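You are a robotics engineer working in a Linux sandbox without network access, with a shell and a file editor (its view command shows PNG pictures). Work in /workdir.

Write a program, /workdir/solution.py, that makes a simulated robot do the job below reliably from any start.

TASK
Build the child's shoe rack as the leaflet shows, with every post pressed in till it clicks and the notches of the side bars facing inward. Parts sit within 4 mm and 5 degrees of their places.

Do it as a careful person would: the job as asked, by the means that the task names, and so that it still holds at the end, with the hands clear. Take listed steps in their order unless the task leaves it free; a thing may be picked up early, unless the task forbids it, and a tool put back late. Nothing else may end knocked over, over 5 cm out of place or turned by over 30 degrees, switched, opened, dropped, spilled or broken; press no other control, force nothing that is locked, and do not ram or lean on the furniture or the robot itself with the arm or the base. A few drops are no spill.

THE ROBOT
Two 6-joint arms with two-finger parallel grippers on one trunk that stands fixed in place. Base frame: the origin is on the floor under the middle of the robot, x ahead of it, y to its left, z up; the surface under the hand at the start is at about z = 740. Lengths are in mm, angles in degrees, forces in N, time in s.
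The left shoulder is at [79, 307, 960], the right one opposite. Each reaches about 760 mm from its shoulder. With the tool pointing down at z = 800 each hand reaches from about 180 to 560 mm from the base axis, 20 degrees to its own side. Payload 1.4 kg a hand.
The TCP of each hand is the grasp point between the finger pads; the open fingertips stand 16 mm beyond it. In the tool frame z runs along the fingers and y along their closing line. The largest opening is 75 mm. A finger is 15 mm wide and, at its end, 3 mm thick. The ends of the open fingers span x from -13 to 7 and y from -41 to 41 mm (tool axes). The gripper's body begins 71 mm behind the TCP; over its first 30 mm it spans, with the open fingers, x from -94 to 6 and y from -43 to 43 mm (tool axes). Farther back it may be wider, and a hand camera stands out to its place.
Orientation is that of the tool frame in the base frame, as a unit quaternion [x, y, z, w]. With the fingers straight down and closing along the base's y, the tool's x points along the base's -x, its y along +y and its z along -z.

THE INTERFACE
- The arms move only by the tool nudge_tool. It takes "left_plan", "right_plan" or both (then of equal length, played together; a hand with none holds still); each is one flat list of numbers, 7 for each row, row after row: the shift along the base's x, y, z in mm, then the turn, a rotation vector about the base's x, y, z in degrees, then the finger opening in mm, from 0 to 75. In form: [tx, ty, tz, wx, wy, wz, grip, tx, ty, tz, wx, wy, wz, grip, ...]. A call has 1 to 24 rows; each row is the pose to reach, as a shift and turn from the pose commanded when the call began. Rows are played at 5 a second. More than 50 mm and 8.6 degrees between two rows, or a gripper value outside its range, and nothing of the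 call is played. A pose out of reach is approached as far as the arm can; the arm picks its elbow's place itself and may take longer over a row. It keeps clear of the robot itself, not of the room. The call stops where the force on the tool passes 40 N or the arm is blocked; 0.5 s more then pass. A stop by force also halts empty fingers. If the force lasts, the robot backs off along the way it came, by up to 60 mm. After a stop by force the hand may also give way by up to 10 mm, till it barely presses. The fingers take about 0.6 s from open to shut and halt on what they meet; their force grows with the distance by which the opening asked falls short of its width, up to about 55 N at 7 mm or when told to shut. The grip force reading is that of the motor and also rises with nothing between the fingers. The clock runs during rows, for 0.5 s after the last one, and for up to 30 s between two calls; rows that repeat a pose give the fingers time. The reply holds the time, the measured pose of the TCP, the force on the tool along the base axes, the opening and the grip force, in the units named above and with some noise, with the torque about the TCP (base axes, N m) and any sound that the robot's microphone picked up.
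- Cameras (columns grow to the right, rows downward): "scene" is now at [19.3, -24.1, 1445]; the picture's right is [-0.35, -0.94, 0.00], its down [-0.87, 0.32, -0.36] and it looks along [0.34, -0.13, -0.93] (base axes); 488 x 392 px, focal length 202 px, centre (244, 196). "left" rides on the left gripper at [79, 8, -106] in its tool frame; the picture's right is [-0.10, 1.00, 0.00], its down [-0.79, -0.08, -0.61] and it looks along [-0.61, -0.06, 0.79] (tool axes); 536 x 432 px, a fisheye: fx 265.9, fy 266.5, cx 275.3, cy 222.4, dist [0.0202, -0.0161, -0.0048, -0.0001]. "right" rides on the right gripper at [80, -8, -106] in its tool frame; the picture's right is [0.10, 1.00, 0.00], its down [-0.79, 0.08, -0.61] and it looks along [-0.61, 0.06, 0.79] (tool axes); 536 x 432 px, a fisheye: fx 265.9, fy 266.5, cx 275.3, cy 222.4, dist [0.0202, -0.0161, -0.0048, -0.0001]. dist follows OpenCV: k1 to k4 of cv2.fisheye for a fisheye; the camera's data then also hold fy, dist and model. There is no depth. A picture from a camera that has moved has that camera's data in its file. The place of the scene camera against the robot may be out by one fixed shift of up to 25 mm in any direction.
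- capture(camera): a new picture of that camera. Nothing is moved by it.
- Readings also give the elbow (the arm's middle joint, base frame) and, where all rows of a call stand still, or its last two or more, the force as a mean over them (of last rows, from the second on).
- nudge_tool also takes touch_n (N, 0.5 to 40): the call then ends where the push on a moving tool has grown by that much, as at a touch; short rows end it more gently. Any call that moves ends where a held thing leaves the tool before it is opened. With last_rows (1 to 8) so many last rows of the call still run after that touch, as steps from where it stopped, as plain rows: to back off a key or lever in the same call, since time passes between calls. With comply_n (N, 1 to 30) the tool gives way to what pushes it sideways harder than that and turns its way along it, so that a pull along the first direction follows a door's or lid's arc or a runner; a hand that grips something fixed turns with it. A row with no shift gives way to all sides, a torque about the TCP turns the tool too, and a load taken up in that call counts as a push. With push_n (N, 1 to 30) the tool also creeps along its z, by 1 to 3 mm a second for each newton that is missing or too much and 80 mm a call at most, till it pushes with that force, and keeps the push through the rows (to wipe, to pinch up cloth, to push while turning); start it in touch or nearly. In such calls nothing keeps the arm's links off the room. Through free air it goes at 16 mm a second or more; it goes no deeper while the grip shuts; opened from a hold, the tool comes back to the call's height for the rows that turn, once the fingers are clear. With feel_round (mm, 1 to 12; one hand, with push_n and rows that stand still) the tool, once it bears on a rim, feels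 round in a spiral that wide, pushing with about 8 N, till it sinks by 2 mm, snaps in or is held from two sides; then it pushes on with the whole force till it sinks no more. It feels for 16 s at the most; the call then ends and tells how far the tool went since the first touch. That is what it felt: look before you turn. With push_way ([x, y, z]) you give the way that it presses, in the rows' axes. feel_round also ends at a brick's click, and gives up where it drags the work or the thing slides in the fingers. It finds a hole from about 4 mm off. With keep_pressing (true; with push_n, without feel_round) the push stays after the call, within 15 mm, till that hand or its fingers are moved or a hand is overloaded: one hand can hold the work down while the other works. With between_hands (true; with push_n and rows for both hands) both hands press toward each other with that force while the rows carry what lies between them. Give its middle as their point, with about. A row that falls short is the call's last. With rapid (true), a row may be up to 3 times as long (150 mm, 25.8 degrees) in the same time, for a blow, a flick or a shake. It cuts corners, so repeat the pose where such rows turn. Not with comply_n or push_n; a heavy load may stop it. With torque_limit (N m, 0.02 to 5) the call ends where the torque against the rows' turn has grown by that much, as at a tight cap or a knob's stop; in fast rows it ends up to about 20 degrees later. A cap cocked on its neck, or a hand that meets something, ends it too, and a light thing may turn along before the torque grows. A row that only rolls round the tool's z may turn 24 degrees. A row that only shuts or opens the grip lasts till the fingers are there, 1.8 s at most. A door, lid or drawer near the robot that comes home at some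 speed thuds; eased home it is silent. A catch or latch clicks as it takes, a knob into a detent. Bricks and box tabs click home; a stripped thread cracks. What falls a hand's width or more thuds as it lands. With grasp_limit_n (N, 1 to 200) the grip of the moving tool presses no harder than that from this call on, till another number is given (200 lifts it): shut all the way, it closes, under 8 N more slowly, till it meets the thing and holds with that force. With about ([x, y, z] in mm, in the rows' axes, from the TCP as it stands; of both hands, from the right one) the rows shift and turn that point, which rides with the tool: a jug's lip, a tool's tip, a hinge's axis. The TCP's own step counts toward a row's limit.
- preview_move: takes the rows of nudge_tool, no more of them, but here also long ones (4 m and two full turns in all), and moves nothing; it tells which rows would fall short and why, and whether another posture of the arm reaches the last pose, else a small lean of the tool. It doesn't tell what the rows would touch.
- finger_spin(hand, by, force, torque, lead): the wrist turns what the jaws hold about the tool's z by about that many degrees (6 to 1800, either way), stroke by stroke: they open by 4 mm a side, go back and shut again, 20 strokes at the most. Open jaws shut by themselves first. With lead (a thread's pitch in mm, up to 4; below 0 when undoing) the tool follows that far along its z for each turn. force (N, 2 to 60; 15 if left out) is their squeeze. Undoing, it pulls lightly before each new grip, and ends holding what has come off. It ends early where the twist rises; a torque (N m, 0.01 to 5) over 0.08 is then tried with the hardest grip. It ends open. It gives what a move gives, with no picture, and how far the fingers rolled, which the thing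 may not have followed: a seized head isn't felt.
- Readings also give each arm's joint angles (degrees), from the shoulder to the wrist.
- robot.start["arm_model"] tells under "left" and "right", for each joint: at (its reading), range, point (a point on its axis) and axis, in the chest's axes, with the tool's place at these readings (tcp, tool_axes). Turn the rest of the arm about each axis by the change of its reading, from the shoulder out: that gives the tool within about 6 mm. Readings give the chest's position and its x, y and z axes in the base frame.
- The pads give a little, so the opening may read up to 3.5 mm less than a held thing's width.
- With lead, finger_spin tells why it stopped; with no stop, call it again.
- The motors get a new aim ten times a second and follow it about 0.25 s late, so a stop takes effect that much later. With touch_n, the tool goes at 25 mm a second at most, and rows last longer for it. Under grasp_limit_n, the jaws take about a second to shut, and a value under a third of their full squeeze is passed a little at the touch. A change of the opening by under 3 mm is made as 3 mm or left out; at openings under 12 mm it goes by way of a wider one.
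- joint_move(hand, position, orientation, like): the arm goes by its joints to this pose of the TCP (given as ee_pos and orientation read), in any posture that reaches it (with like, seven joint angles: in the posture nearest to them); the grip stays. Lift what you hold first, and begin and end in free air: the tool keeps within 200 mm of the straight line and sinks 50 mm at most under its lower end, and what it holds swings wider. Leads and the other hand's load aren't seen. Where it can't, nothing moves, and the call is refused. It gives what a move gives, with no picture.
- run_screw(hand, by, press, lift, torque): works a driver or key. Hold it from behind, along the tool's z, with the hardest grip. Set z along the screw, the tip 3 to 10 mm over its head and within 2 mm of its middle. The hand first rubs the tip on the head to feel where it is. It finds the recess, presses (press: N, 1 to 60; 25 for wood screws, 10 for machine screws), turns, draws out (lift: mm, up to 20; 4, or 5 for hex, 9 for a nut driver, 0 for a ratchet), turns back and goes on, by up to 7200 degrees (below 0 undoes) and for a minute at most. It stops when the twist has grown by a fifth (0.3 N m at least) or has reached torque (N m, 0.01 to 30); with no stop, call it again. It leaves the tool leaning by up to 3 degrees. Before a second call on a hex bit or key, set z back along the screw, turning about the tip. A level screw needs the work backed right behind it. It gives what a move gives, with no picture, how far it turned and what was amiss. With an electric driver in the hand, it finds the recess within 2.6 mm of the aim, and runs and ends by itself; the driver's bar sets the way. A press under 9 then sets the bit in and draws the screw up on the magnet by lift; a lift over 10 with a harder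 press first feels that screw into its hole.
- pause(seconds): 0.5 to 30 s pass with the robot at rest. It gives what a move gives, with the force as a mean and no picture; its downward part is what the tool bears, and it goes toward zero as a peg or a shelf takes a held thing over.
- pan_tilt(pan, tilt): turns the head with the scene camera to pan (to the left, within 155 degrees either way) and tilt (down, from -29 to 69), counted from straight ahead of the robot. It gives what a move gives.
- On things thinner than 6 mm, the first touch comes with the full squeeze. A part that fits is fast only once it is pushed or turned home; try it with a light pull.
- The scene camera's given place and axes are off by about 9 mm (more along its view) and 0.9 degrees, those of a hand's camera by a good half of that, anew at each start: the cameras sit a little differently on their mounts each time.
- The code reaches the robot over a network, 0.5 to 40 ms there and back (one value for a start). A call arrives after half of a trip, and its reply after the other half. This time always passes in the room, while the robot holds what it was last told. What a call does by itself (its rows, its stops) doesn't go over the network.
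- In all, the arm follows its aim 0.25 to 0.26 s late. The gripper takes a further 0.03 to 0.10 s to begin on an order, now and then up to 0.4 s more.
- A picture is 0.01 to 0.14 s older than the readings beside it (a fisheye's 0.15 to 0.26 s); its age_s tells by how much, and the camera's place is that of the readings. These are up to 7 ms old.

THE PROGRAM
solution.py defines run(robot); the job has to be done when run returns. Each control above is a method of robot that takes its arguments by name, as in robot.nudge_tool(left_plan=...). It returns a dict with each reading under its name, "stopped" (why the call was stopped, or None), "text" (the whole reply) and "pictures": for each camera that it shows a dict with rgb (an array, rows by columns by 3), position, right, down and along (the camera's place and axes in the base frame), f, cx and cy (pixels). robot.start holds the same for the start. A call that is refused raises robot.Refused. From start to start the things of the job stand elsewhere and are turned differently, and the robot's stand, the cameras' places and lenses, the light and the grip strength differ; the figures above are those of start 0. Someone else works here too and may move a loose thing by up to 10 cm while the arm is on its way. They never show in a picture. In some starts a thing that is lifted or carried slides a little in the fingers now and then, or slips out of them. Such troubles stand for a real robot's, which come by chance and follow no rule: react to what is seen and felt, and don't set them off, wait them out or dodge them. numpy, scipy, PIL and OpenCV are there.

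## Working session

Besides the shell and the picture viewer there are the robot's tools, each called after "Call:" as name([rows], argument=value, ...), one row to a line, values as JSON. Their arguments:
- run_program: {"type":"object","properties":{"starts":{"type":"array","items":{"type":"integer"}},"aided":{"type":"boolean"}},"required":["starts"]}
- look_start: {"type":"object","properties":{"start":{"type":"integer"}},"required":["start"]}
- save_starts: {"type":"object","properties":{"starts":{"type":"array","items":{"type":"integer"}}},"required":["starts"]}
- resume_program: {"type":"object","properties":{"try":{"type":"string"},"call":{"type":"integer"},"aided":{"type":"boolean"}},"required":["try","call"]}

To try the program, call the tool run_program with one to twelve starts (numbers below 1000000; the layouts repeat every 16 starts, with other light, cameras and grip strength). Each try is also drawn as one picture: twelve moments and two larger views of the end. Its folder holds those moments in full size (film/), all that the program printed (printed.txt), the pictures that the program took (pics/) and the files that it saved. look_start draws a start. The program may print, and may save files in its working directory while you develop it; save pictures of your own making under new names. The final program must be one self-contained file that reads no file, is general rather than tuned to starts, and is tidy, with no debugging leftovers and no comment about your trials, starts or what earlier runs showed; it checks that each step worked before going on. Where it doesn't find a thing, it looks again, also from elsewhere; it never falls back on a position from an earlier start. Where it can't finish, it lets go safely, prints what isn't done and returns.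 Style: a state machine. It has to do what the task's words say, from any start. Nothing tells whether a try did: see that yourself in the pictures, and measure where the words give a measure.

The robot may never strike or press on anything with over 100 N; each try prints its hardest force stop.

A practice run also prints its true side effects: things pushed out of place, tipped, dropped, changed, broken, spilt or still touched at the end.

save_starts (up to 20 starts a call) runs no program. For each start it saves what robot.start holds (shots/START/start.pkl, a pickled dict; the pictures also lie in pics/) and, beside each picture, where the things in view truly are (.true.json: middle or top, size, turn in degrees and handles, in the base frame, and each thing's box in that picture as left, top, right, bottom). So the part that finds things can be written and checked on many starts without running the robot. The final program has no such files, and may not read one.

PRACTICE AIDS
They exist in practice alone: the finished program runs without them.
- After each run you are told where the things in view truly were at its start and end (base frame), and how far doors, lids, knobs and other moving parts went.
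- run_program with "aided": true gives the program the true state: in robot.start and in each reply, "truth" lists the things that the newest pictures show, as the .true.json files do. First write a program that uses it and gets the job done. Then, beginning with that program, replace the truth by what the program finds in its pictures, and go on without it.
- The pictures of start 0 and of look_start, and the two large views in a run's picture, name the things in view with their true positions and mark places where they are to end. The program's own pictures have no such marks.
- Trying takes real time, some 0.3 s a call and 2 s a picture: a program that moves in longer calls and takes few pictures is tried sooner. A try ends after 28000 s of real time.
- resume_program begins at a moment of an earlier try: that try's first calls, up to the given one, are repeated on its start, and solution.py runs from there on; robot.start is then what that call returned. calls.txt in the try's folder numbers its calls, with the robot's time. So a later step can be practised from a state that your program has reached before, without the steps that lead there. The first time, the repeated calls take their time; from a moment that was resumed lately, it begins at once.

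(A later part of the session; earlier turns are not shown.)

```bash
cd /workdir && cat src/e_room.py src/f_arm.py src/g_plan.py
```

```text
# ---------------------------------------------------------------- keeping clear

class Room:
    """What the arms must keep clear of, and ways round it."""

    FAR, ENOUGH = 45.0, 18.0

    def __init__(self, belief):
        self.belief = belief
        self.window, self.leaflet, self.leaflet_end = 560.0, 500.0, 0.0
        self.low = self.high = None
        self.random = np.random.default_rng(1)

    def take_stock(self):
        """Only the part of the table on which the kit lies is taken to be free of other things."""
        points = np.vstack([apply(t.pose, t.kind.shape.points)[:, :2] for t in self.belief.known() if not t.hand]
                           + ([] if self.low is None else [[self.low, self.high]]))
        self.low, self.high = points.min(0), points.max(0)

    def walls(self, P):
        """Distance from the table, the window, the leaflet, the robot's trunk and whatever else may stand about."""
        x, y, height = P[..., 0], P[..., 1], P[..., 2] - TABLE
        leaflet = np.maximum(self.leaflet + height * (self.window - self.leaflet) / 260 - x, y - self.leaflet_end)
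        gaps = [height, self.window - x, leaflet, np.hypot(x, y) - 70, np.maximum(x - 150, np.abs(height - 172) - 22)]
        if self.low is None:
            gaps.append(height - 135)
        else:
            beyond = np.maximum(y - self.high[1], self.low[1] - y)
            gaps += [np.maximum(28 - beyond, height - 70), np.maximum(150 - beyond, height - 215)]
        return np.min(gaps, 0)

    def distance(self, balls, ignore=()):
        """Distance of each ball from the room and from the things that no hand holds, up to FAR."""
        flat = balls.reshape(-1, 4)
        centres, radii = flat[:, :3], flat[:, 3]
        gaps = self.walls(centres)
        low = np.flatnonzero(centres[:, 2] - radii < TABLE + 270 + self.FAR)
        lows, highs = (centres[low] + k * (radii[low, None] + self.FAR) for k in (-1, 1))
        for thing in self.belief.known():
            if thing not in ignore and not thing.hand:
                corners = apply(thing.pose, thing.kind.shape.corners)
                near = low[np.all((highs > corners.min(0)) & (lows < corners.max(0)), 1)]
                if len(near):
                    gaps[near] = np.minimum(gaps[near], thing.kind.solid.distance(apply(inv(thing.pose), centres[near])))
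        return np.minimum(gaps - radii, self.FAR).reshape(balls.shape[:-1])

    def body(self, hand, q, opening, load=None):
        """The balls of an arm and of its load, each grown by the room that it is to be given."""
        kin = self.belief.kin[hand]
        balls, room = arm_balls(kin, q, opening)
        balls[..., 3] += room
        if load:
            balls = np.concatenate([moved_balls(kin.forward(q) @ load.pose, load.kind.balls), balls], -2)
        return balls

    def clearance(self, hand, q, opening, load=None, ignore=(), alone=False):
        """The least distance of the arm from anything, for an array of postures."""
        balls = self.body(hand, q, opening, load)
        gaps = self.distance(balls[..., :-UPPER_ARM, :], ignore).min(-1)
        gaps = np.minimum(gaps, ball_gaps(balls[..., :-LINK_BALLS, :], balls[..., -3:, :]) + 20)
        if not alone:
            belief, other = self.belief, OTHER[hand]
            load = belief.held(other)
            others = self.body(other, belief.angles(other), belief.opening[other], None if load in ignore else load)
            gaps = np.minimum(gaps, ball_gaps(balls, others))
        return gaps

    def route(self, hand, goal, opening):
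        """Postures that lead from where the arm is to the goal, clear of everything; None if there are none."""
        kin, start, load = self.belief.kin[hand], self.belief.angles(hand), self.belief.held(hand)
        ends = self.clearance(hand, np.array([start, goal]), opening, load)

        def slack(vias):
            corners = np.array([start, *vias, goal])
            if kin.margin(corners[1:-1]).min(initial=90) < 3:
                return -99
            along = np.r_[0, np.cumsum(norm(np.diff(corners, axis=0) * [1.5, 1.5, 1, 0.7, 0.7, 0.6]) / DEG + 1e-3)]
            steps = np.linspace(0, along[-1], int(along[-1] / 1.8) + 2)
            q = np.stack([np.interp(steps, along, column) for column in corners.T], -1)
            needed = np.minimum(np.minimum(ends[0] + 0.7 * steps, ends[1] + 0.7 * steps[::-1]) - 3, self.ENOUGH)
            return np.min(self.clearance(hand, q, opening, load) - needed)

        def raised(q, rise, back):
            T = kin.forward(q)
            return kin.inverse(shifted(T, rise * UP + back * unit((kin.points[0] - T[:3, 3]) * [1, 1, 0])))

        def candidates():
            yield []
            for rise, back in ((50, 0), (100, 20), (160, 50), (230, 90)):
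                top = max(kin.forward(start)[2, 3], kin.forward(goal)[2, 3]) + rise - 50
                vias = [raised(q, max(rise / 2, top - kin.forward(q)[2, 3]), back) for q in (start, goal)]
                yield from (vias[:1], vias[1:], vias)
            for _ in range(80):
                vias = [raised(q, self.random.uniform(0, 220), self.random.uniform(-30, 150)) for q in (start, goal)]
                hub = (start + goal) / 2 + self.random.normal(0, 20 * DEG, 6)
                hub[1:3] = self.random.uniform([-15, 70], [30, 110]) * DEG
                yield vias if self.random.random() < 0.4 else [vias[0], hub, vias[1]]

        best = -self.ENOUGH / 2, None
        for vias in candidates():
            best = max(best, (slack(vias), vias), key=lambda pair: pair[0])
            if best[0] >= 0:
                break
        return best[1]
# ---------------------------------------------------------------- driving an arm

class Arm:
    """One soft arm. Each joint stops short of its aim by a band of friction, and each call blurs the aim a little.

    A small Kalman filter keeps track of the aim's error (a twist), the bands' widths and their middles.
    """

    STIFFNESS = np.array([80, 80, 80, 10, 10, 10]) * 1000.0
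    FRICTION = np.array([0.3, 0.45, 1.05, 1.3, 1.0, 0.75]) * DEG
    PLAY_TAKEN = np.array([0.15, 0.6, 0.5, 0.6, 0.5, 0.4]) * DEG
    LEAST_RUN = np.array([0.4, 0.8, 0.8, 1, 1, 1]) * DEG
    RUN_UP = 18.0

    def __init__(self, robot, hand, belief, arms):
        self.robot, self.hand, self.belief, self.arms = robot, hand, belief, arms
        self.kin = belief.kin[hand]
        self.friction, self.middle = self.FRICTION.copy(), np.zeros(6)
        self.P = np.diag(np.r_[np.zeros(6), 0.25 * self.FRICTION, 0.12 * self.FRICTION] ** 2)
        self.sides, self.opening, self.clicks = np.ones(6), WIDE, 0
        self.read(robot.start)
        self.restart()
        belief.moved(hand, self.q, np.zeros(6), self.width)

    def read(self, reply):
        """Takes the joint angles, sharpened by the finer reading of the tool's pose."""
        q = np.array(reply[self.hand + "_joint angles"])[JOINTS] * DEG
        T = pose(Rotation.from_quat(reply[self.hand + "_orientation"]).as_matrix(), reply[self.hand + "_ee_pos"])
        weights = np.array([10, 10, 10, 1000, 1000, 1000.0])
        A = self.kin.jacobian(q, T[:3, 3]) * weights[:, None]
        miss = weights * between(self.kin.forward(q), T)
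        self.q = q + np.linalg.solve(A.T @ A + np.eye(6) / (0.03 * DEG) ** 2, A.T @ miss)
        self.width = reply[self.hand + "_grip_width"]

    def take_clicks(self):
        clicks, self.clicks = self.clicks, 0
        return clicks

    def restart(self):
        """After a stop, and at the start, the arm aims at about where it is."""
        self.aim = self.q.copy()
        self.P[:6, :6] += spread(6, 1.5)

    # From the wanted readings to the aims.

    def band(self, q):
        return self.friction + np.eye(6)[1] * 0.085 * DEG * abs(self.kin.weight_torque(q)[1])

    def bend(self, q, point, force):
        """How far the joints give when the tool exerts a force at a point."""
        return force @ self.kin.jacobian(q, point)[:3] / self.STIFFNESS

    def rest(self, q):
        """The aim that keeps the joints at q in the middle of their bands."""
        load = self.belief.held(self.hand)
        if not load:
            return q + self.middle
        return q + self.middle + self.bend(q, (self.kin.forward(q) @ load.pose)[:3, 3], load.kind.weight * UP)

    def aim_for(self, q, sides):
        return self.rest(q) + sides * self.band(q)

    def reading_for(self, q, sides):
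        """The readings at which the joints truly stand at q."""
        if not np.isfinite(q).all():
            raise Trouble("a pose is out of reach")
        return q - self.belief.joint_error(self.hand, q, sides)

    def direction(self, start, end):
        """The side toward which each joint goes; one that hardly moves keeps its side."""
        return np.where(np.abs(end - start) > 0.12 * DEG, np.sign(end - start), self.sides)

    # Playing them.

    def play(self, aims, blur=None):
        """Moves through the aims. With blur, how exactly a joint ends at its band's edge, the filter learns from it."""
        rows, last, began = [], self.aim, self.q
        for aim in aims:
            step = between(self.kin.forward(last), self.kin.forward(aim))
            count = int(max(norm(step[:3]) / 38, norm(step[3:]) / DEG / 6.5, np.abs(aim - last).max() / DEG / 7)) + 1
            rows += [last + (aim - last) * (i + 1) / count for i in range(count)]
            last = aim
        for i in range(0, len(rows), 24):
            self.send(rows[i:i + 24])
        if blur:
            self.learn(began, rows, blur)
        self.belief.moved(self.hand, self.q, self.lean(), self.width)

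    def lean(self):
        return np.clip((self.aim - self.rest(self.q)) / self.PLAY_TAKEN, -1, 1)

    def send(self, rows):
        here = self.kin.forward(self.aim)
        plan = [np.r_[between(here, T) / [1, 1, 1, DEG, DEG, DEG], self.opening] for T in self.kin.forward(np.array(rows))]
        try:
            reply = self.robot.nudge_tool(**{self.hand + "_plan": np.ravel(plan).tolist()})
        except self.robot.Refused as refusal:
            raise Trouble(f"a move was refused: {refusal}") from refusal
        self.aim = rows[-1]
        self.P[:6, :6] += spread(0.35, 0.08)
        self.clicks += sum(len(re.findall("snap|click", line)) for line in reply["text"].splitlines() if "heard" in line)
        for arm in self.arms.values():
            arm.read(reply)
            if reply["stopped"]:
                arm.restart()
            self.belief.moved(arm.hand, arm.q, self.belief.lean[arm.hand], arm.width)
        if reply["stopped"]:
            raise Trouble(reply["stopped"])

    def learn(self, q, rows, blur):
        """Compares how far the joints lag behind their aim with what was expected."""
        band, offset, run = self.band(self.q), self.rest(self.q) - self.q, np.zeros(6)
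        for aim in rows:
            step = np.clip(q, aim - offset - band, aim - offset + band) - q
            q, run = q + step, np.where(step * run < 0, 0, run) + step
        lag = self.aim - offset - self.q
        driven = (np.abs(run) > 0.25 * DEG) & ((self.aim - offset - q) * np.sign(run) > 0.9 * band)
        sides = np.where(driven, np.sign(run), np.sign(lag) * (np.abs(lag) > band))
        surprise = np.where(sides != 0, lag - sides * band, 0)
        T = self.kin.forward(self.q)
        J = self.kin.jacobian(self.q, T[:3, 3])
        J = np.linalg.inv(np.vstack([J[:3], T[:3, :3].T @ J[3:]]))
        if np.abs(surprise).max() > 1.5 * DEG:
            self.P[:6, :6] += spread(15, 4)
        H = np.hstack([-J, np.diag(sides), np.eye(6)])
        noise = J @ spread(0.45, 0.05) @ J.T + np.diag(np.where(sides != 0, blur * self.FRICTION, 10 * DEG) ** 2)
        gain = self.P @ H.T @ np.linalg.inv(H @ self.P @ H.T + noise)
        step = gain @ surprise
        self.P -= gain @ H @ self.P
        self.P[6:, 6:] += np.diag(np.tile(0.015 * self.FRICTION, 2) ** 2)
        self.aim = self.aim + J @ step[:6]
        self.friction, self.middle = self.friction + step[6:12], self.middle + step[12:]

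    # Kinds of move.

    def leg(self, start, goal):
        """Aims for a quick move from one true posture to another."""
        self.sides = self.direction(start, goal)
        first, last = (self.aim_for(self.reading_for(q, self.sides), self.sides) for q in (start, goal))
        return [first + 0.1 * (last - first), last, last]

    def legs(self, postures):
        postures = [self.belief.angles(self.hand), *postures]
        return [aim for start, goal in zip(postures, postures[1:]) for aim in self.leg(start, goal)]

    def travel(self, postures):
        aims = self.legs(postures)
        self.play(aims + aims[-1:], 0.3)

    def settle(self, T, way, vias=()):
        """Comes to rest exactly at T: each joint makes its last run from a known side, as for going on along the way."""
        goal, before = self.kin.inverse(np.array([T, shifted(T, -self.RUN_UP * way)]))
        sides = self.direction(before, goal)
        lead = sides * np.maximum(np.abs(np.nan_to_num(goal - before)), self.LEAST_RUN)
        end = self.reading_for(goal, sides)
        aims = self.legs([*vias, goal - lead])[:-2]
        aims += [self.aim_for(end - lead, self.sides)] * 2
        self.sides = sides
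        self.play(aims + [self.aim_for(end - k * lead, sides) for k in (2 / 3, 1 / 3, 0, 0, 0)], 0.08)

    def glide(self, T, way, length, step=8.0, blur=None):
        """Goes in a straight line along the way, for the given length, to T."""
        left = np.linspace(length, 0, int(length / step) + 2)
        postures = self.kin.inverse(np.array([shifted(T, -d * way) for d in left]))
        sides = self.sides = self.direction(postures[0], postures[-1])
        aims = []
        for q in postures[1:]:
            q = self.reading_for(q, sides)
            aims.append(np.where((q - self.q) * sides > 0.03 * DEG, self.aim_for(q, sides), self.aim_for(self.q, 0.6 * sides)))
        self.play(aims + aims[-1:], blur)

    def withdraw(self, way, length):
        """Backs off in a straight line, as far as the arm reaches."""
        here = self.belief.tool(self.hand)
        while length > 10 and self.kin.margin(self.kin.inverse(shifted(here, length * way))) < 1:
            length -= 10
        self.glide(shifted(here, length * way), way, length, 12, 0.3)

    def press(self, q, point, force):
        """Pushes straight down at a point, from the readings q at which the push is nil."""
        bend, band = self.bend(q, point, -force * UP), self.band(q)
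        aim = q + self.middle + bend + np.clip(2 * bend / band, -1, 1) * band
        self.play([self.aim + k * (aim - self.aim) for k in (0.25, 0.5, 0.75, 1, 1, 1)])

    def relax(self, q):
        aim = q + self.middle
        self.play([self.aim + k * (aim - self.aim) for k in (1 / 3, 2 / 3, 1, 1)])

    def grip(self, opening):
        self.opening = opening
        self.play([self.aim] * 2)
# ---------------------------------------------------------------- choosing grasps, relays and viewpoints

Grasp = collections.namedtuple("Grasp", "pose opening cost firm")
Move = collections.namedtuple("Move", "cost action hand part place tool opening partner", defaults=[None])
HOVER = 55.0
SPINS = np.array([turn("z", angle) for angle in range(0, 360, 15)])


def pinch(point, azimuth, tilt, depth):
    """A hand that has the point on the middle line of its pads, this far beyond the TCP."""
    return tool(point, azimuth, tilt) @ at(6 - 0.4 * depth, 0, -depth)


def rod_grasps(opening, rows):
    return [Grasp(flip @ pinch([0, 0, along], 0, tilt, depth), opening, cost, True)
            for along, tilt, depth, cost in rows for flip in (np.eye(4), turn("y", 180))]


def bar_grasps(rows):
    return [Grasp(turn("z", side) @ at(0, 0, 21) @ turn("y", roll) @ pinch([0, along, 0], 90, tilt, depth),
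                  46 if roll else 38, cost, not roll) for along, tilt, roll, depth, cost in rows for side in (0, 180)]


BAR_GRASPS = bar_grasps(
    [(0, 0, 0, 4, 0.1), (0, 15, 0, 4, 0), (0, 30, 0, 4, 0.3), (0, 45, 0, 4, 1), (0, -15, 0, 4, 0.6),
     (-21, 0, 0, 4, 0.8), (-21, 30, 0, 4, 0.8), (21, 0, 0, 4, 0.8), (-46, 15, 0, 4, 2), (-46, 45, 0, 4, 2.5)]
    + [(0, tilt, side * roll, 6, roll / 5) for tilt in (0, 25) for roll in (15, 26, 37) for side in (-1, 1)]
    + [(along, tilt, roll, 9, 2) for along, tilt in ((-50, 35), (50, -20), (-50, 0)) for roll in (-90, 90, 180)])
GRASPS = {
    POST: rod_grasps(36, [(42, 30, 0, 0), (42, 43, 0, 0.5), (42, 15, 0, 0.8), (33, 62, 9, 3), (33, 90, 9, 5),
                          (-33, 90, 9, 5), (33, -55, 9, 4)]),
    RAIL: rod_grasps(30, [(0, 90, 6, 0), (0, 70, 6, 0.5), (0, 110, 6, 0.5), (45, 90, 6, 1), (45, 70, 6, 1.3),
                          (-45, 90, 6, 1), (0, 90, 10.5, 1.5), (45, 80, 10.5, 2.5), (-45, 90, 10.5, 2.5)]),
    MIDDLE_BAR: BAR_GRASPS, TOP_BAR: BAR_GRASPS}


def moved_with(kind, old, new, T):
    """Pose T, moved as a part has moved from old to new; a rod's turn about itself or end for end doesn't count."""
    if kind.round:
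        a, b = old[:3, 2], new[:3, 2]
        new = pose(aligned(a, np.sign(a @ b) * b)[:3, :3] @ old[:3, :3], new[:3, 3])
    return new @ inv(old) @ T


def way_in(purpose, T):
    """The direction in which a hand comes to its pose."""
    if purpose == "meet":
        return T[..., :3, 2]
    across = T[..., :3, 1] * (purpose == "pick")
    return unit(across * across[..., 2:] - UP)


class Planner:
    """Rates hand poses by reach and clearance, and finds the cheapest chain of grasps that brings a part to its seat."""

    RELAY = {"hand_over": 3.0, "set_down": 4.0}

    def __init__(self, belief, room, sight, start):
        self.belief, self.room, self.sight = belief, room, sight
        self.random, self.whim = np.random.default_rng(2), 0.0
        self.fields = {hand: View(hand, start["pictures"][hand]) for hand in HANDS}
        for hand, field in self.fields.items():
            field.cover_hand(MOUNTS[hand], WIDE)
            field.open = cv2.erode(field.open, np.ones((21, 21)))

    def rate(self, hand, T, opening, purpose, part):
        """The cost of each pose in an array: infinite if the hand can't come to it."""
        kin = self.belief.kin[hand]
        q = kin.inverse(np.array([shifted(T, -d * way_in(purpose, T)) for d in (0, 0.4 * HOVER, HOVER + 10)]))
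        margin = kin.margin(q).min(0)
        cost = np.where(margin > 5, (np.maximum(22 - margin, 0) / 9) ** 2, np.inf)
        if purpose != "meet":
            cost[T[:, 2, 2] > -0.25] = np.inf
        i = np.flatnonzero(np.isfinite(cost))
        if len(i):
            gaps = self.room.clearance(hand, q[:, i], opening, ignore=[part], alone=True)
            gap = np.minimum(gaps.min(0), gaps[-1] - 6)
            cost[i] += np.where(gap > 0, (np.maximum(12 - gap, 0) / 6) ** 2, np.inf)
            lever = kin.jacobian(q[0, i], T[i, :3, 3])[:, 2]
            give = np.sum(lever ** 2 / Arm.STIFFNESS, 1)
            cost[i] += (give / 5.5) ** 3 * (1 if purpose == "press" else 0.3) + 0.3 * (q[0, i, 5] / 1.5) ** 2
            if purpose == "press":
                cost[i] += np.where(kin.margin(q[0, i] - 24 * lever / Arm.STIFFNESS) > 0, 0, 12)
            if part.kind.round:
                cost[i] += (1 if purpose == "meet" else 12) * T[i, 2, 1] ** 2
        return cost + self.whim * self.random.random(len(cost))

    def options(self, hand, part, grasps, places, purpose):
        """For each place of a part and each grasp: the cost and pose of the hand, a rod being turned as suits best."""
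        spins = SPINS if part.kind.round else SPINS[:1]
        T = np.array(places)[:, None, None] @ spins @ np.array([g.pose for g in grasps])[:, None]
        cost, openings = np.zeros(T.shape[:3]), np.array([g.opening for g in grasps])
        for opening in set(openings):
            some = T[:, openings == opening]
            cost[:, openings == opening] = self.rate(hand, some.reshape(-1, 4, 4), opening, purpose, part).reshape(some.shape[:3])
        return cost.min(2), np.take_along_axis(T, cost.argmin(2)[:, :, None, None, None], 2)[:, :, 0]

    def stations(self, kind):
        """Poses in the air at which a part may go from hand to hand."""
        level = aligned(kind.axis, np.array([0, 1.0, 0])) @ at(*-kind.shape.ball[:3])
        yaws, rolls = ((0, -25, 25), [0]) if kind.round else ([0], range(0, 360, 30))
        return [at(x, 0, z) @ turn("z", yaw + end) @ turn("y", roll) @ level for x, z in ((300, 1080), (380, 1060), (350, 1150))
                for yaw in yaws for end in (0, 180) for roll in rolls]

    def spots(self, part, count):
        """Poses on the table with free room round them."""
        places = self.random.uniform([*self.room.low, 0], [*self.room.high, 360], (12 * count, 3))
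        places = np.array([at(x, y, TABLE) @ turn("z", angle) @ part.kind.rests[0] for x, y, angle in places])
        balls = moved_balls(places, part.kind.balls)
        inside = np.all((balls[..., :2] > self.room.low + 20) & (balls[..., :2] < self.room.high - 20), (1, 2))
        gaps = self.room.distance(balls + [0, 0, 14, 0], [part]).min(1)
        return places[inside & (gaps > 13)][:count]

    @staticmethod
    def apart(kind, grasps):
        """For each two grasps: nothing if both hands fit on the part at once, else infinity."""
        hands = np.array([moved_balls(g.pose, hand_balls(g.opening + 10)[0]) for g in grasps])
        if kind.round:
            hands[..., 0], hands[..., 1] = norm(hands[..., :2]), 0
        return np.array([np.where(ball_gaps(hands, balls) > 14, 0, np.inf) for balls in hands])

    def relays(self, part, grasps, value):
        """Lowers the value of each grasp where another hand or the table helps; returns the first moves of these ways."""
        kind, moves = part.kind, {}
        price = np.array([g.cost for g in grasps])
        stations, apart = self.stations(kind), self.apart(kind, grasps)
        air = {hand: self.options(hand, part, grasps, stations, "meet") for hand in HANDS}
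        spots = self.spots(part, 70) if kind in BARS else []
        table = {hand: self.options(hand, part, grasps, spots, "pick") for hand in HANDS} if len(spots) else {}
        for _, hand in itertools.product(range(2), HANDS):
            other = OTHER[hand]
            total = air[hand][0][:, :, None] + apart + (air[other][0] + price + value[other])[:, None] + self.RELAY["hand_over"]
            for g in np.flatnonzero(total.min((0, 2)) < value[hand]):
                s, k = np.unravel_index(total[:, g].argmin(), total[:, g].shape)
                T, value[hand][g] = air[hand][1][s, g], total[s, g, k]
                place = T @ inv(grasps[g].pose)
                partner = Move(0, "meet", other, part, place, air[other][1][s, k], grasps[k].opening + 10)
                moves[hand, g] = Move(total[s, g, k], "hand_over", hand, part, place, T, grasps[g].opening + 10, partner)
            if table:
                later = np.min([(table[h][0] + price + value[h]).min(1) for h in HANDS], 0)
                total = table[hand][0] + later[:, None] + self.RELAY["set_down"]
                for g in np.flatnonzero(total.min(0) < value[hand]):
                    s = total[:, g].argmin()
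                    value[hand][g] = total[s, g]
                    moves[hand, g] = Move(total[s, g], "set_down", hand, part, spots[s], table[hand][1][s, g], grasps[g].opening)
        return moves

    def seatings(self, part, grasps, seat):
        """For each hand and grasp, the cost of bringing the part home; and the moves that do it."""
        place, value, moves = self.belief.shelf.pose @ seat.pose, {}, {}
        places = [place, place @ turn("y", 180)][:1 + part.kind.round]
        for hand in HANDS:
            cost, T = self.options(hand, part, grasps, places, "press" if part.kind is POST else "fit")
            value[hand] = cost.min(0) + [0 if g.firm else np.inf for g in grasps]
            for g, end in enumerate(cost.argmin(0)):
                moves[hand, g] = Move(value[hand][g], "fit", hand, part, place, T[end, g], grasps[g].opening)
        return value, moves

    def pick(self, parts, seats):
        """The best way to take up one of the parts for one of the seats: a move and its seat."""
        grasps, found = GRASPS[parts[0].kind], []
        price = np.array([g.cost for g in grasps])
        picks = {(hand, part): self.options(hand, part, grasps, [part.pose], "pick") for hand in HANDS for part in parts}
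        values = {seat: self.seatings(parts[0], grasps, seat)[0] for seat in seats}
        for with_help in (False, True):
            for seat, value in values.items():
                if with_help:
                    self.relays(parts[0], grasps, value)
                for (hand, part), (cost, T) in picks.items():
                    total = cost[0] + price + value[hand]
                    g = total.argmin()
                    found.append((Move(total[g], "pick", hand, part, part.pose, T[0, g], grasps[g].opening), seat))
            best = min(found, key=lambda pair: pair[0].cost)
            if best[0].cost < 4.5:
                break
        return best

    def carry(self, part, seat, firm):
        """The best next move for a held part."""
        grasps = [Grasp(inv(part.pose), GRASPS[part.kind][0].opening, np.inf, firm)] + GRASPS[part.kind]
        value, moves = self.seatings(part, grasps, seat)
        if value[part.hand][0] > 3.5:
            moves.update(self.relays(part, grasps, value))
        return moves[part.hand, 0]

    def press(self, part, end):
        """The best hold for pressing a post, or one end of a bar, home."""
        if part.kind is POST:
            grasps = GRASPS[POST]
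        else:
            grasps = [Grasp(pinch([0, end * SOCKET_Y, 20], azimuth, tilt, 3), 44, abs(tilt - 15) / 40, True)
                      for azimuth in (-90, 90) for tilt in (-15, 0, 15, 30, 43)]
        moves = []
        for hand in HANDS:
            cost, T = self.options(hand, part, grasps, [part.pose], "press")
            moves += [Move(cost[0, g] + grasp.cost, "press", hand, part, part.pose, T[0, g], grasp.opening)
                      for g, grasp in enumerate(grasps)]
        return min(moves, key=lambda move: move.cost)

    def lookout(self, hand, points, distance, across=None, unlike=()):
        """A pose from which the hand's camera has the points in plain view, if possible along a given line."""
        belief, kin, count, centre = self.belief, self.belief.kin[hand], 4000, points.mean(0)
        azimuth, tilt, right, down, far = self.random.uniform([-150, -15, -0.7, -0.8, 0.75], [150, 65, 0.7, 0.2, 1.5], (count, 5)).T
        T = np.tile(np.eye(4), (count, 1, 1))
        T[:, :3, :3] = Rotation.from_euler("ZY", np.c_[azimuth, 180 - tilt], degrees=True).as_matrix()
        seen_at = apply(MOUNTS[hand], unit(np.c_[right, down, np.ones(count)]) * distance * far[:, None])
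        T[:, :3, 3] = centre - (T[:, :3, :3] @ seen_at[..., None])[..., 0]
        T[0] = belief.tool(hand)
        q, cameras = kin.inverse(T), T @ MOUNTS[hand]
        P, rays = apply(np.linalg.inv(cameras), points), centre - cameras[:, :3, 3]
        shown = self.fields[hand].shows(P)
        score = -1.5 * np.abs(np.log(norm(rays) / distance)) + 0.8 * unit(P)[..., 2].min(1)
        score += 2 * np.abs(unit(rays) @ across) if across is not None else -unit(rays)[:, 2]
        score -= sum(1.5 * np.exp(-norm(cameras[:, :3, 3] - eye) / 90) for eye in unlike)
        score -= 0.15 * np.nan_to_num(norm(q - belief.angles(hand))) + 1e3 * (kin.margin(q) < 10)
        order = np.argsort(-score - 4 * shown.mean(1))[:300]
        order = order[score[order] > -100]
        order = order[self.room.clearance(hand, q[order], WIDE) > 25][:30] if len(order) else order
        for i in order:
            shown[i] &= self.sight.unhidden(P[i] * 0.95, P[i] * 0.95, None, *self.sight.surroundings(hand, cameras[i]))
        return T[order[np.argmax(score[order] + 4 * shown[order].mean(1))]] if len(order) else None
```

```bash
cd /workdir && cat src/h_job.py
```

```text
# ---------------------------------------------------------------- the job

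class Seat:
    """Where a part belongs on the shelf, how deep it goes in, and how many clicks make it fast."""

    def __init__(self, name, kind, T, depth, clicks):
        self.name, self.kind, self.pose, self.depth, self.clicks = name, kind, T, depth, clicks
        self.part, self.presses, self.troubles = None, 0, 0

    def done(self):
        return self.part is not None and self.clicks <= 0


def leaflet():
    """The steps of the leaflet, each a list of seats. The shelf's x points to the robot's left, its y toward the robot."""
    steps = []
    for storey, (level, bar) in enumerate((("lower", MIDDLE_BAR), ("upper", TOP_BAR))):
        up = at(0, 0, storey * STOREY)
        sides, rows = (("left", 1), ("right", -1)), (("far", -1), ("middle", 0), ("near", 1))
        steps.append([Seat(f"{level} {row} {side} post", POST, up @ at(x * SOCKET_X, y * SOCKET_Y, POST_MIDDLE), 18, 1)
                      for row, y in rows if y for side, x in sides])
        steps.append([Seat(f"{side} {bar.name}", bar, up @ at(x * SOCKET_X, 0, BAR_FOOT) @ turn("z", 90 + 90 * x), 18, 2)
                      for side, x in sides])
        steps.append([Seat(f"{level} {row} rail", RAIL, up @ at(0, y * NOTCH_PITCH, RAIL_MIDDLE) @ turn("y", 90), 15, 0)
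                      for row, y in rows])
    return steps


def feet(kind, T):
    """The lower end of an upright part, or both ends of a level one."""
    ends = apply(T, kind.ends)
    return ends[ends[:, 2] < ends[:, 2].min() + 50]


class Job:
    """The state machine. Each state is a method that returns the name of the next, or raises Trouble."""

    PATIENCE = 10
    PARKS = {"left": tool([300, 470, 1020], 35, 10), "right": tool([300, -470, 1020], -35, 10)}

    def __init__(self, robot):
        self.robot, self.belief, self.arms = robot, Belief(robot.start), {}
        self.room, self.sight = Room(self.belief), Sight(self.belief)
        self.planner = Planner(self.belief, self.room, self.sight, robot.start)
        for hand in HANDS:
            self.arms[hand] = Arm(robot, hand, self.belief, self.arms)
        self.steps = leaflet()
        self.seat, self.move, self.firm = self.steps[0][0], None, True
        self.zones, self.searches, self.inspections = {}, 0, 0
        self.last_seen = np.array([400.0, 300.0])

    def run(self, state="survey"):
        while state:
            try:
                state = getattr(self, state)()
            except Trouble as trouble:
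                print(f"{self.seat.name}, {state}: {trouble}")
                self.seat.troubles += 1
                state = "finish" if self.seat.troubles > self.PATIENCE else "recover"

    # Getting about.

    def reach(self, hand, T, opening=None, way=None, work=None):
        """Takes a hand to T, exactly if the way in is given. The other hand makes room, also for the work at hand."""
        belief, arm, other = self.belief, self.arms[hand], OTHER[hand]
        q = arm.kin.inverse(np.array([T, T if work is None else work]))
        if arm.kin.margin(q).min() < 1:
            raise Trouble("a pose is out of reach")
        width = max(arm.width, opening or 0)
        may_park = not belief.held(other) and norm(between(belief.tool(other), self.PARKS[other])[:3]) > 60
        gap = ball_gaps(self.room.body(hand, q, width, belief.held(hand)), self.room.body(other, belief.angles(other), WIDE))
        vias = None if may_park and gap.min() < 25 else self.room.route(hand, q[0], width)
        if vias is None and may_park and T is not self.PARKS[hand]:
            self.reach(other, self.PARKS[other])
        if vias is None:
            vias = self.room.route(hand, q[0], width)
        if vias is None:
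            raise Trouble(f"the {hand} arm finds no free way")
        if opening:
            arm.opening = opening
        if way is None:
            arm.travel([*vias, q[0]])
        else:
            arm.settle(T, way, vias)
        self.check_load(hand)

    def check_load(self, hand):
        part = self.belief.held(hand)
        if part and self.arms[hand].width < part.kind.width - 7:
            self.last_seen = self.belief.tool(hand)[:2, 3]
            self.belief.lose(part)
            raise Trouble(f"the {part.kind.name} has slipped out of the fingers")

    def let_go(self, move, way):
        arm = self.arms[move.hand]
        arm.grip(move.opening)
        arm.withdraw(-way, HOVER)

    # Looking.

    def look(self, hand):
        """Takes a picture, corrects the belief by it, and looks in it for whatever is missing or has been moved."""
        belief = self.belief
        view = self.sight.view(hand, self.robot.capture(camera=hand)["pictures"][hand])
        self.sight.follow_all(view, belief.known())
        for thing in belief.known():
            if thing.misses == 1 and thing.base is None and thing.kind not in STORES:
                self.unsettle(thing, 2.5)
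                self.sight.follow(view, thing)
        self.sight.discover(view, (self.room.window - 480, self.room.window + 10))
        for thing in belief.known():
            if thing.misses >= 3 and thing.kind.width and not (thing.built or thing.hand):
                self.last_seen = thing.pose[:2, 3]
                belief.lose(thing)
        if self.room.low is not None:
            self.room.take_stock()
        return view

    def look_at(self, hand, points, distance, across=None, unlike=()):
        T = self.planner.lookout(hand, points, distance, across, unlike)
        if T is None:
            return None
        self.reach(hand, T, WIDE)
        return self.look(hand)

    def look_over(self, hand, zone):
        """Looks at a patch of the table, each time from another side."""
        points = np.array([[min(zone[0] + x, self.room.window), zone[1] + y, TABLE + 20]
                           for x in (-110, 0, 110) for y in (-110, 0, 110)])
        view = self.look_at(hand, points, 330, unlike=self.zones[zone])
        self.zones[zone].append(self.belief.camera(hand)[:3, 3])
        return view

    def unsettle(self, thing, size=1.0):
        """Allows for a thing having slid: between the jaws if it is held, else on what it stands on."""
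        if thing.hand:
            frame, doubt = self.belief.tool(thing.hand), spread([3, 0.2, 3], [0.3, 3, 0.3])
        else:
            frame, doubt = at(*thing.pose[:3, 3]), spread([2, 2, 0.02], [0.01, 0.01, 150 / thing.kind.length])
        self.belief.loosen(thing, frame, doubt * size ** 2)

    def misfit(self, part, place):
        """From each foot of a part to where it belongs."""
        gaps = feet(part.kind, place)[None] - feet(part.kind, self.belief.where(part))[:, None]
        return gaps[np.arange(len(gaps)), norm(gaps).argmin(1)]

    def off_centre(self, part, place):
        """How far the part is beside its place; across a rail's notches counts less, since they guide it in."""
        gaps = (self.misfit(part, place) @ self.belief.shelf.pose[:3, :3])[:, :2]
        return norm(gaps * [1, 0.4 if part.kind is RAIL else 1]).max()

    def unsure(self, part):
        """How well the feet of a held part are known against the shelf, in mm."""
        T = self.belief.where(part)
        doubt = self.belief.doubt(part, self.belief.thing_moves(self.belief.shelf))
        return max(np.sqrt(np.trace(carried(doubt, T, at(*foot))[:2, :2])) for foot in feet(part.kind, T))

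    def watch(self, hand, part, place, unlike=()):
        """The hand looks, along the other hand's jaws, at the feet of a part and at their place."""
        points = feet(part.kind, self.belief.where(part))
        if part.kind is RAIL:
            points = points[[norm(points - self.belief.kin[hand].points[0]).argmin()]]
            points = np.vstack([points, points + 0.3 * (place[:3, 3] - points)])
        points = np.vstack([points + rise * UP for rise in (-25, 0, 15)])
        return self.look_at(hand, points, 210, self.belief.tool(OTHER[hand])[:3, 1], unlike)

    # Taking hold.

    def take_hold(self, move):
        """Comes up to a part, looks whether it still is where it was, and shuts the fingers on it."""
        belief, arm, part = self.belief, self.arms[move.hand], move.part
        way = way_in(move.action, move.tool)
        T = moved_with(part.kind, move.place, belief.where(part), move.tool)
        self.reach(move.hand, shifted(T, -HOVER * way), move.opening, way, T)
        if not part.base:
            self.unsettle(part)
        seen = part.seen
        self.look(move.hand)
        if part.pose is not None and part.seen == seen and not part.built:
            self.reach(move.hand, shifted(T, -(HOVER + 35) * way), way=way)
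            self.look(move.hand)
        if part.pose is None or (part.misses and not part.built):
            if part.pose is not None and not part.hand:
                self.last_seen = part.pose[:2, 3]
                belief.lose(part)
            raise Trouble(f"the {part.kind.name} is not where it was")
        before, T = T, moved_with(part.kind, move.place, belief.where(part), move.tool)
        if norm(between(before, T) * [1, 1, 1, 60, 60, 60]) > 22:
            raise Trouble(f"the {part.kind.name} has been moved")
        for _ in range(3):
            arm.settle(T, way)
            if norm(between(belief.tool(move.hand), T)[:3]) < 2.5:
                break
        arm.grip(0)
        if arm.width < part.kind.width - 7:
            self.let_go(move, way)
            raise Trouble(f"the fingers missed the {part.kind.name}")
        return way

    def lay_in_jaws(self, part):
        """The jaws have squared the part up, unless their opening shows that it sits askew."""
        across = np.abs(part.pose[1, :3])
        width = part.kind.width if part.kind.round or across[0] > across[2] else 25.3
        self.firm = self.arms[part.hand].width < width - 0.5
        if self.firm:
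            self.belief.clamp(part)
        else:
            self.belief.loosen(part, self.belief.tool(part.hand), spread(2.5, [4, 4, 4]))

    def push_home(self, hand, point):
        """Presses ever harder till it clicks."""
        arm = self.arms[hand]
        q, self.seat.presses = arm.q, self.seat.presses + 1
        try:
            for force in (16, 20, 24, 28):
                if arm.clicks or self.seat.clicks <= 0:
                    break
                arm.press(q, point, force)
        except Trouble as trouble:
            print(f"{self.seat.name}: {trouble}")
        self.seat.clicks -= arm.take_clicks()
        arm.relax(q)
        self.unsettle(self.belief.shelf, 0.7)

    # The states.

    def survey(self):
        """Finds the shelf from the head, then the other things and the arms' errors from the hands."""
        belief, room = self.belief, self.room
        for hand in HANDS:
            self.reach(hand, self.PARKS[hand], WIDE)
        for head in (None, (0, 58), (-15, 66), (15, 50)):
            if head:
                self.robot.pan_tilt(pan=head[0], tilt=head[1])
            overview = self.sight.view("scene", self.robot.capture(camera="scene")["pictures"]["scene"])
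            self.sight.discover(overview, (150, 700))
            if belief.shelf.pose is not None:
                break
        else:
            raise Trouble("the shelf is not to be seen")
        room.window, room.leaflet, room.leaflet_end = self.sight.back_of_table(overview) - np.array([15, 15, -15])
        x, y = belief.shelf.pose[:2, 3]
        zones = [(x, y + 130), (x - 90, y + 330), (x + 100, y + 330), (x, y - 130), (x - 60, y - 330), (x + 60, y - 330),
                 (x, y + 500), (x - 130, y), (x + 130, y)]
        self.zones = {zone: [] for zone in zones}
        for hand, tour in (("left", zones[:3]), ("right", zones[3:6])):
            views = [view for view in (self.look_over(hand, zone) for zone in tour) if view]
            if not views or not self.sight.find_fingers(hand, views):
                raise Trouble(f"the {hand} camera doesn't make out its fingers")
        for zone in zones[6:] + zones:
            if len(belief.known()) < len(KIT) and self.searches < 6:
                self.searches += 1
                self.look_over("left" if zone[1] >= y else "right", zone)
        if any(store.pose is None for store in belief.of(*STORES)):
            raise Trouble("the post block or the rail holder is not to be seen")
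        room.window, room.leaflet, room.leaflet_end = self.sight.back_of_table(overview) - np.array([3, 3, -8])
        room.take_stock()
        return "choose"

    def choose(self):
        """Picks the next seat in the leaflet's order, and the part and hand for it."""
        if self.room.low is None:
            return "survey"
        if any(self.belief.held(hand) for hand in HANDS):
            return "carry"
        seats = next((left for left in ([s for s in step if not s.done()] for step in self.steps) if left), None)
        if not seats:
            return "inspect"
        self.seat = next((seat for seat in seats if seat.part), seats[0])
        self.planner.whim = min(self.seat.troubles, 3) * 0.7
        if self.seat.part:
            return "press"
        parts = [t for t in self.belief.of(self.seat.kind) if t.pose is not None and not t.built]
        if not parts:
            return "search"
        self.move, self.seat = self.planner.pick(parts, seats if self.seat.kind in BARS else seats[:1])
        if np.isinf(self.move.cost):
            if any(t.pose is None for t in self.belief.of(self.seat.kind)):
                return "search"
            raise Trouble(f"no hand can bring a {self.seat.kind.name} there")
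        return "pick"

    def search(self):
        """Looks over the table for a missing part, first near where one was last seen."""
        self.searches += 1
        if self.searches % 4 == 0:
            self.seat.troubles += 1
        if self.seat.troubles > self.PATIENCE:
            raise Trouble(f"no {self.seat.kind.name} is to be found")
        zone = min(self.zones, key=lambda z: norm(z - self.last_seen) + 130 * len(self.zones[z]))
        self.look_over("left" if zone[1] + 30 * (-1) ** self.searches > 0 else "right", zone)
        return "choose"

    def pick(self):
        move = self.move
        self.take_hold(move)
        self.belief.hand_to(move.part, move.hand)
        self.arms[move.hand].withdraw(UP, HOVER)
        self.check_load(move.hand)
        self.lay_in_jaws(move.part)
        if not self.firm:
            self.look(move.hand)
        return "carry"

    def carry(self):
        part = next(self.belief.held(hand) for hand in HANDS if self.belief.held(hand))
        self.move = self.planner.carry(part, self.seat, self.firm)
        if np.isinf(self.move.cost):
            self.lay_aside(part)
            raise Trouble(f"the {part.kind.name} is held so that it can't be fitted")
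        return self.move.action

    def hand_over(self):
        move, part = self.move, self.move.part
        self.reach(move.hand, move.tool)
        self.unsettle(part)
        self.look(move.hand)
        self.take_hold(move.partner)
        self.belief.hand_to(part, move.partner.hand)
        self.let_go(move, way_in("meet", move.tool))
        self.check_load(move.partner.hand)
        self.lay_in_jaws(part)
        return "carry"

    def set_down(self):
        """Stands a bar on the table, to take it anew with another grasp or hand."""
        belief, move, part = self.belief, self.move, self.move.part
        self.reach(move.hand, shifted(move.tool, HOVER * UP), way=-UP, work=move.tool)
        self.unsettle(part)
        self.look(move.hand)
        T = shifted(move.place @ inv(part.pose), -UP)
        if self.room.clearance(move.hand, belief.kin[move.hand].inverse(T), move.opening) < -4:
            raise Trouble("the bar has slid in the fingers")
        self.arms[move.hand].settle(T, -UP)
        belief.put(part, move.place, spread([2, 2, 0.2], [0.2, 0.2, 2]), belief.shelf)
        part.base = None
        self.let_go(move, way_in("pick", move.tool))
        return "choose"

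    def fit(self):
        """Lines the held part up over its seat by both cameras, and lowers it in."""
        belief, move, seat, part = self.belief, self.move, self.seat, self.move.part
        arm, watcher, eyes = self.arms[move.hand], OTHER[move.hand], []

        def place():
            return belief.shelf.pose @ seat.pose

        def goal(gap):
            return shifted(moved_with(part.kind, move.tool @ part.pose, place(), move.tool), gap * UP)

        self.reach(move.hand, goal(seat.depth + 25), way=-UP, work=goal(0))
        self.unsettle(part)
        self.unsettle(belief.shelf, 0.5)
        self.look(move.hand)
        for _ in range(3):
            seen = part.seen
            self.watch(watcher, part, place(), eyes)
            eyes.append(belief.camera(watcher)[:3, 3])
            if part.seen > seen and self.unsure(part) < 1.3:
                break
        if self.unsure(part) > 2.5 or belief.shelf.misses:
            raise Trouble(f"the {part.kind.name} and its seat are not seen well enough")
        shift = between(move.tool, goal(0))
        if norm(shift[:3]) > 25 or np.isinf(self.planner.rate(move.hand, goal(0)[None], move.opening, "fit", part)[0]):
            raise Trouble(f"the {part.kind.name} or the shelf has moved")
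        for _ in range(3):
            self.hover(arm, goal(seat.depth + 5), place())
            self.look(watcher)
            self.hover(arm, goal(seat.depth + 5), place(), 1.0)
            arm.take_clicks()
            arm.glide(goal(-0.5), -UP, seat.depth + 5, 4.5)
            if arm.clicks or self.is_in(part, place(), watcher):
                return "secure"
            arm.withdraw(UP, 14)
            self.unsettle(part, 0.4)
            self.unsettle(belief.shelf)
            self.look(move.hand)
        raise Trouble(f"the {part.kind.name} doesn't go in")

    def hover(self, arm, T, place, good=0.0):
        """Settles over a seat till the held part is lined up with it."""
        for _ in range(4):
            if self.off_centre(self.belief.held(arm.hand), place) < good:
                break
            arm.settle(T, -UP)
            self.check_load(arm.hand)
            good = max(good, 1.0) + 0.15

    def is_in(self, part, place, watcher):
        """Whether the held part has sunk into its seat; a level one may have tipped, so the picture has to tell."""
        if part.kind is not POST:
            self.belief.jolt(part.hand)
            self.unsettle(part, 0.7)
            self.unsettle(self.belief.shelf, 0.5)
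            self.look(watcher)
            self.belief.jolt(part.hand)
        return np.abs(self.misfit(part, place)[:, 2]).max() < 7

    def secure(self):
        """The part is in its seat: a post is pressed home at once, and the hand lets go."""
        belief, move, seat, part = self.belief, self.move, self.seat, self.move.part
        belief.put(part, belief.shelf.pose @ seat.pose, SEATED, belief.shelf)
        seat.part, part.built, part.side = part, True, 9
        if part.kind is POST:
            self.push_home(move.hand, part.pose[:3, 3])
        seat.clicks -= self.arms[move.hand].take_clicks()
        self.let_go(move, -UP)
        self.unsettle(belief.shelf, 0.5)
        if part.kind is RAIL and not self.lies_in(seat, HANDS):
            raise Trouble("the rail has not dropped into its notches")
        return "choose"

    def lies_in(self, seat, hands):
        """Measures where a rail lies; if that is not in its notches, it counts as a loose part again."""
        belief, part = self.belief, seat.part
        belief.put(part, belief.shelf.pose @ seat.pose, spread(2.5, 1), belief.shelf)
        for hand in hands:
            self.look(hand)
        place = belief.shelf.pose @ seat.pose
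        if part.misses < 2 and norm(self.misfit(part, place)).max() < 6:
            belief.put(part, place, spread([0.3, 0.8, 1.2], 0.2), belief.shelf)
            return True
        seat.part, part.base, part.built = None, None, False
        return False

    def press(self):
        """Takes hold of a post, or of one end of a bar, and presses it home."""
        seat = self.seat
        if seat.presses >= 3 * len(feet(seat.kind, seat.pose)):
            print(f"{seat.name}: pressed with the full force, but no click was heard")
            seat.clicks = 0
            return "choose"
        end = (-1) ** seat.presses
        move = self.move = self.planner.press(seat.part, end)
        if np.isinf(move.cost):
            raise Trouble("no hand can press it")
        way = self.take_hold(move)
        self.push_home(move.hand, apply(seat.part.pose, [0, end * SOCKET_Y * (seat.kind in BARS), 20]))
        self.let_go(move, way)
        return "choose"

    def inspect(self):
        """Looks the finished rack over from both sides."""
        belief = self.belief
        self.inspections += 1
        for hand, x in zip(HANDS, (SOCKET_X, -SOCKET_X)):
            points = [(k * x, y, RAIL_MIDDLE + z) for k in (1, 0.4) for y in (-NOTCH_PITCH, NOTCH_PITCH) for z in (0, STOREY)]
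            self.look_at(hand, apply(belief.shelf.pose, points), 300, belief.shelf.pose[:3, 1])
        rails = [seat for step in self.steps for seat in step if seat.kind is RAIL]
        suspects = [seat for seat in rails if seat.part.misses and self.inspections < 3]
        return "finish" if all([self.lies_in(seat, HANDS) for seat in suspects]) else "choose"

    def recover(self):
        """Frees the hands from wherever they are, so that the job can be planned anew."""
        for hand, arm in self.arms.items():
            self.check_load(hand)
            part = self.belief.held(hand)
            if not part and arm.opening == 0:
                arm.grip(max(36, arm.width + 20))
            gap = self.room.clearance(hand, self.belief.angles(hand), arm.width, part)
            if gap < 10:
                near_other = gap < self.room.clearance(hand, self.belief.angles(hand), arm.width, part, alone=True)
                arm.withdraw(-self.belief.tool(hand)[:3, 2] if near_other else UP, 45)
        return "choose"

    def lay_aside(self, part):
        """Lowers a held part onto a free place on the table, and lets go."""
        hand, room = part.hand, self.room
        kin = self.belief.kin[hand]
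        for x, y, azimuth, tilt in self.planner.random.uniform([*room.low, -90, 0], [*room.high, 90, 45], (400, 4)):
            T = tool([x, y, TABLE], azimuth, tilt)
            balls = np.vstack([moved_balls(T @ part.pose, part.kind.balls), moved_balls(T, hand_balls(40)[0])])
            T = shifted(T, (TABLE + 2 - np.min(balls[:, 2] - balls[:, 3])) * UP)
            q = kin.inverse(np.array([shifted(T, rise * UP) for rise in (0, 15, HOVER)]))
            if kin.margin(q).min() > 8 and room.clearance(hand, q[1:], 40, part, alone=True).min() > 14:
                self.reach(hand, shifted(T, HOVER * UP), way=-UP, work=T)
                self.arms[hand].settle(T, -UP)
                self.belief.lose(part)
                self.last_seen = T[:2, 3]
                self.let_go(Move(0, "set_down", hand, part, None, T, 40), -UP)
                return

    def finish(self):
        """Puts down what is still held, takes the hands away and says what is not done."""
        for hand in HANDS:
            try:
                self.recover()
                if self.belief.held(hand):
                    self.lay_aside(self.belief.held(hand))
                self.reach(hand, self.PARKS[hand])
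            except Trouble as trouble:
                print(f"the {hand} hand is not parked: {trouble}")
        missing = [seat.name for step in self.steps for seat in step if not seat.done()]
        print("Not done: " + ", ".join(missing) if missing else "The rack is built.")


def run(robot):
    Job(robot).run()
```

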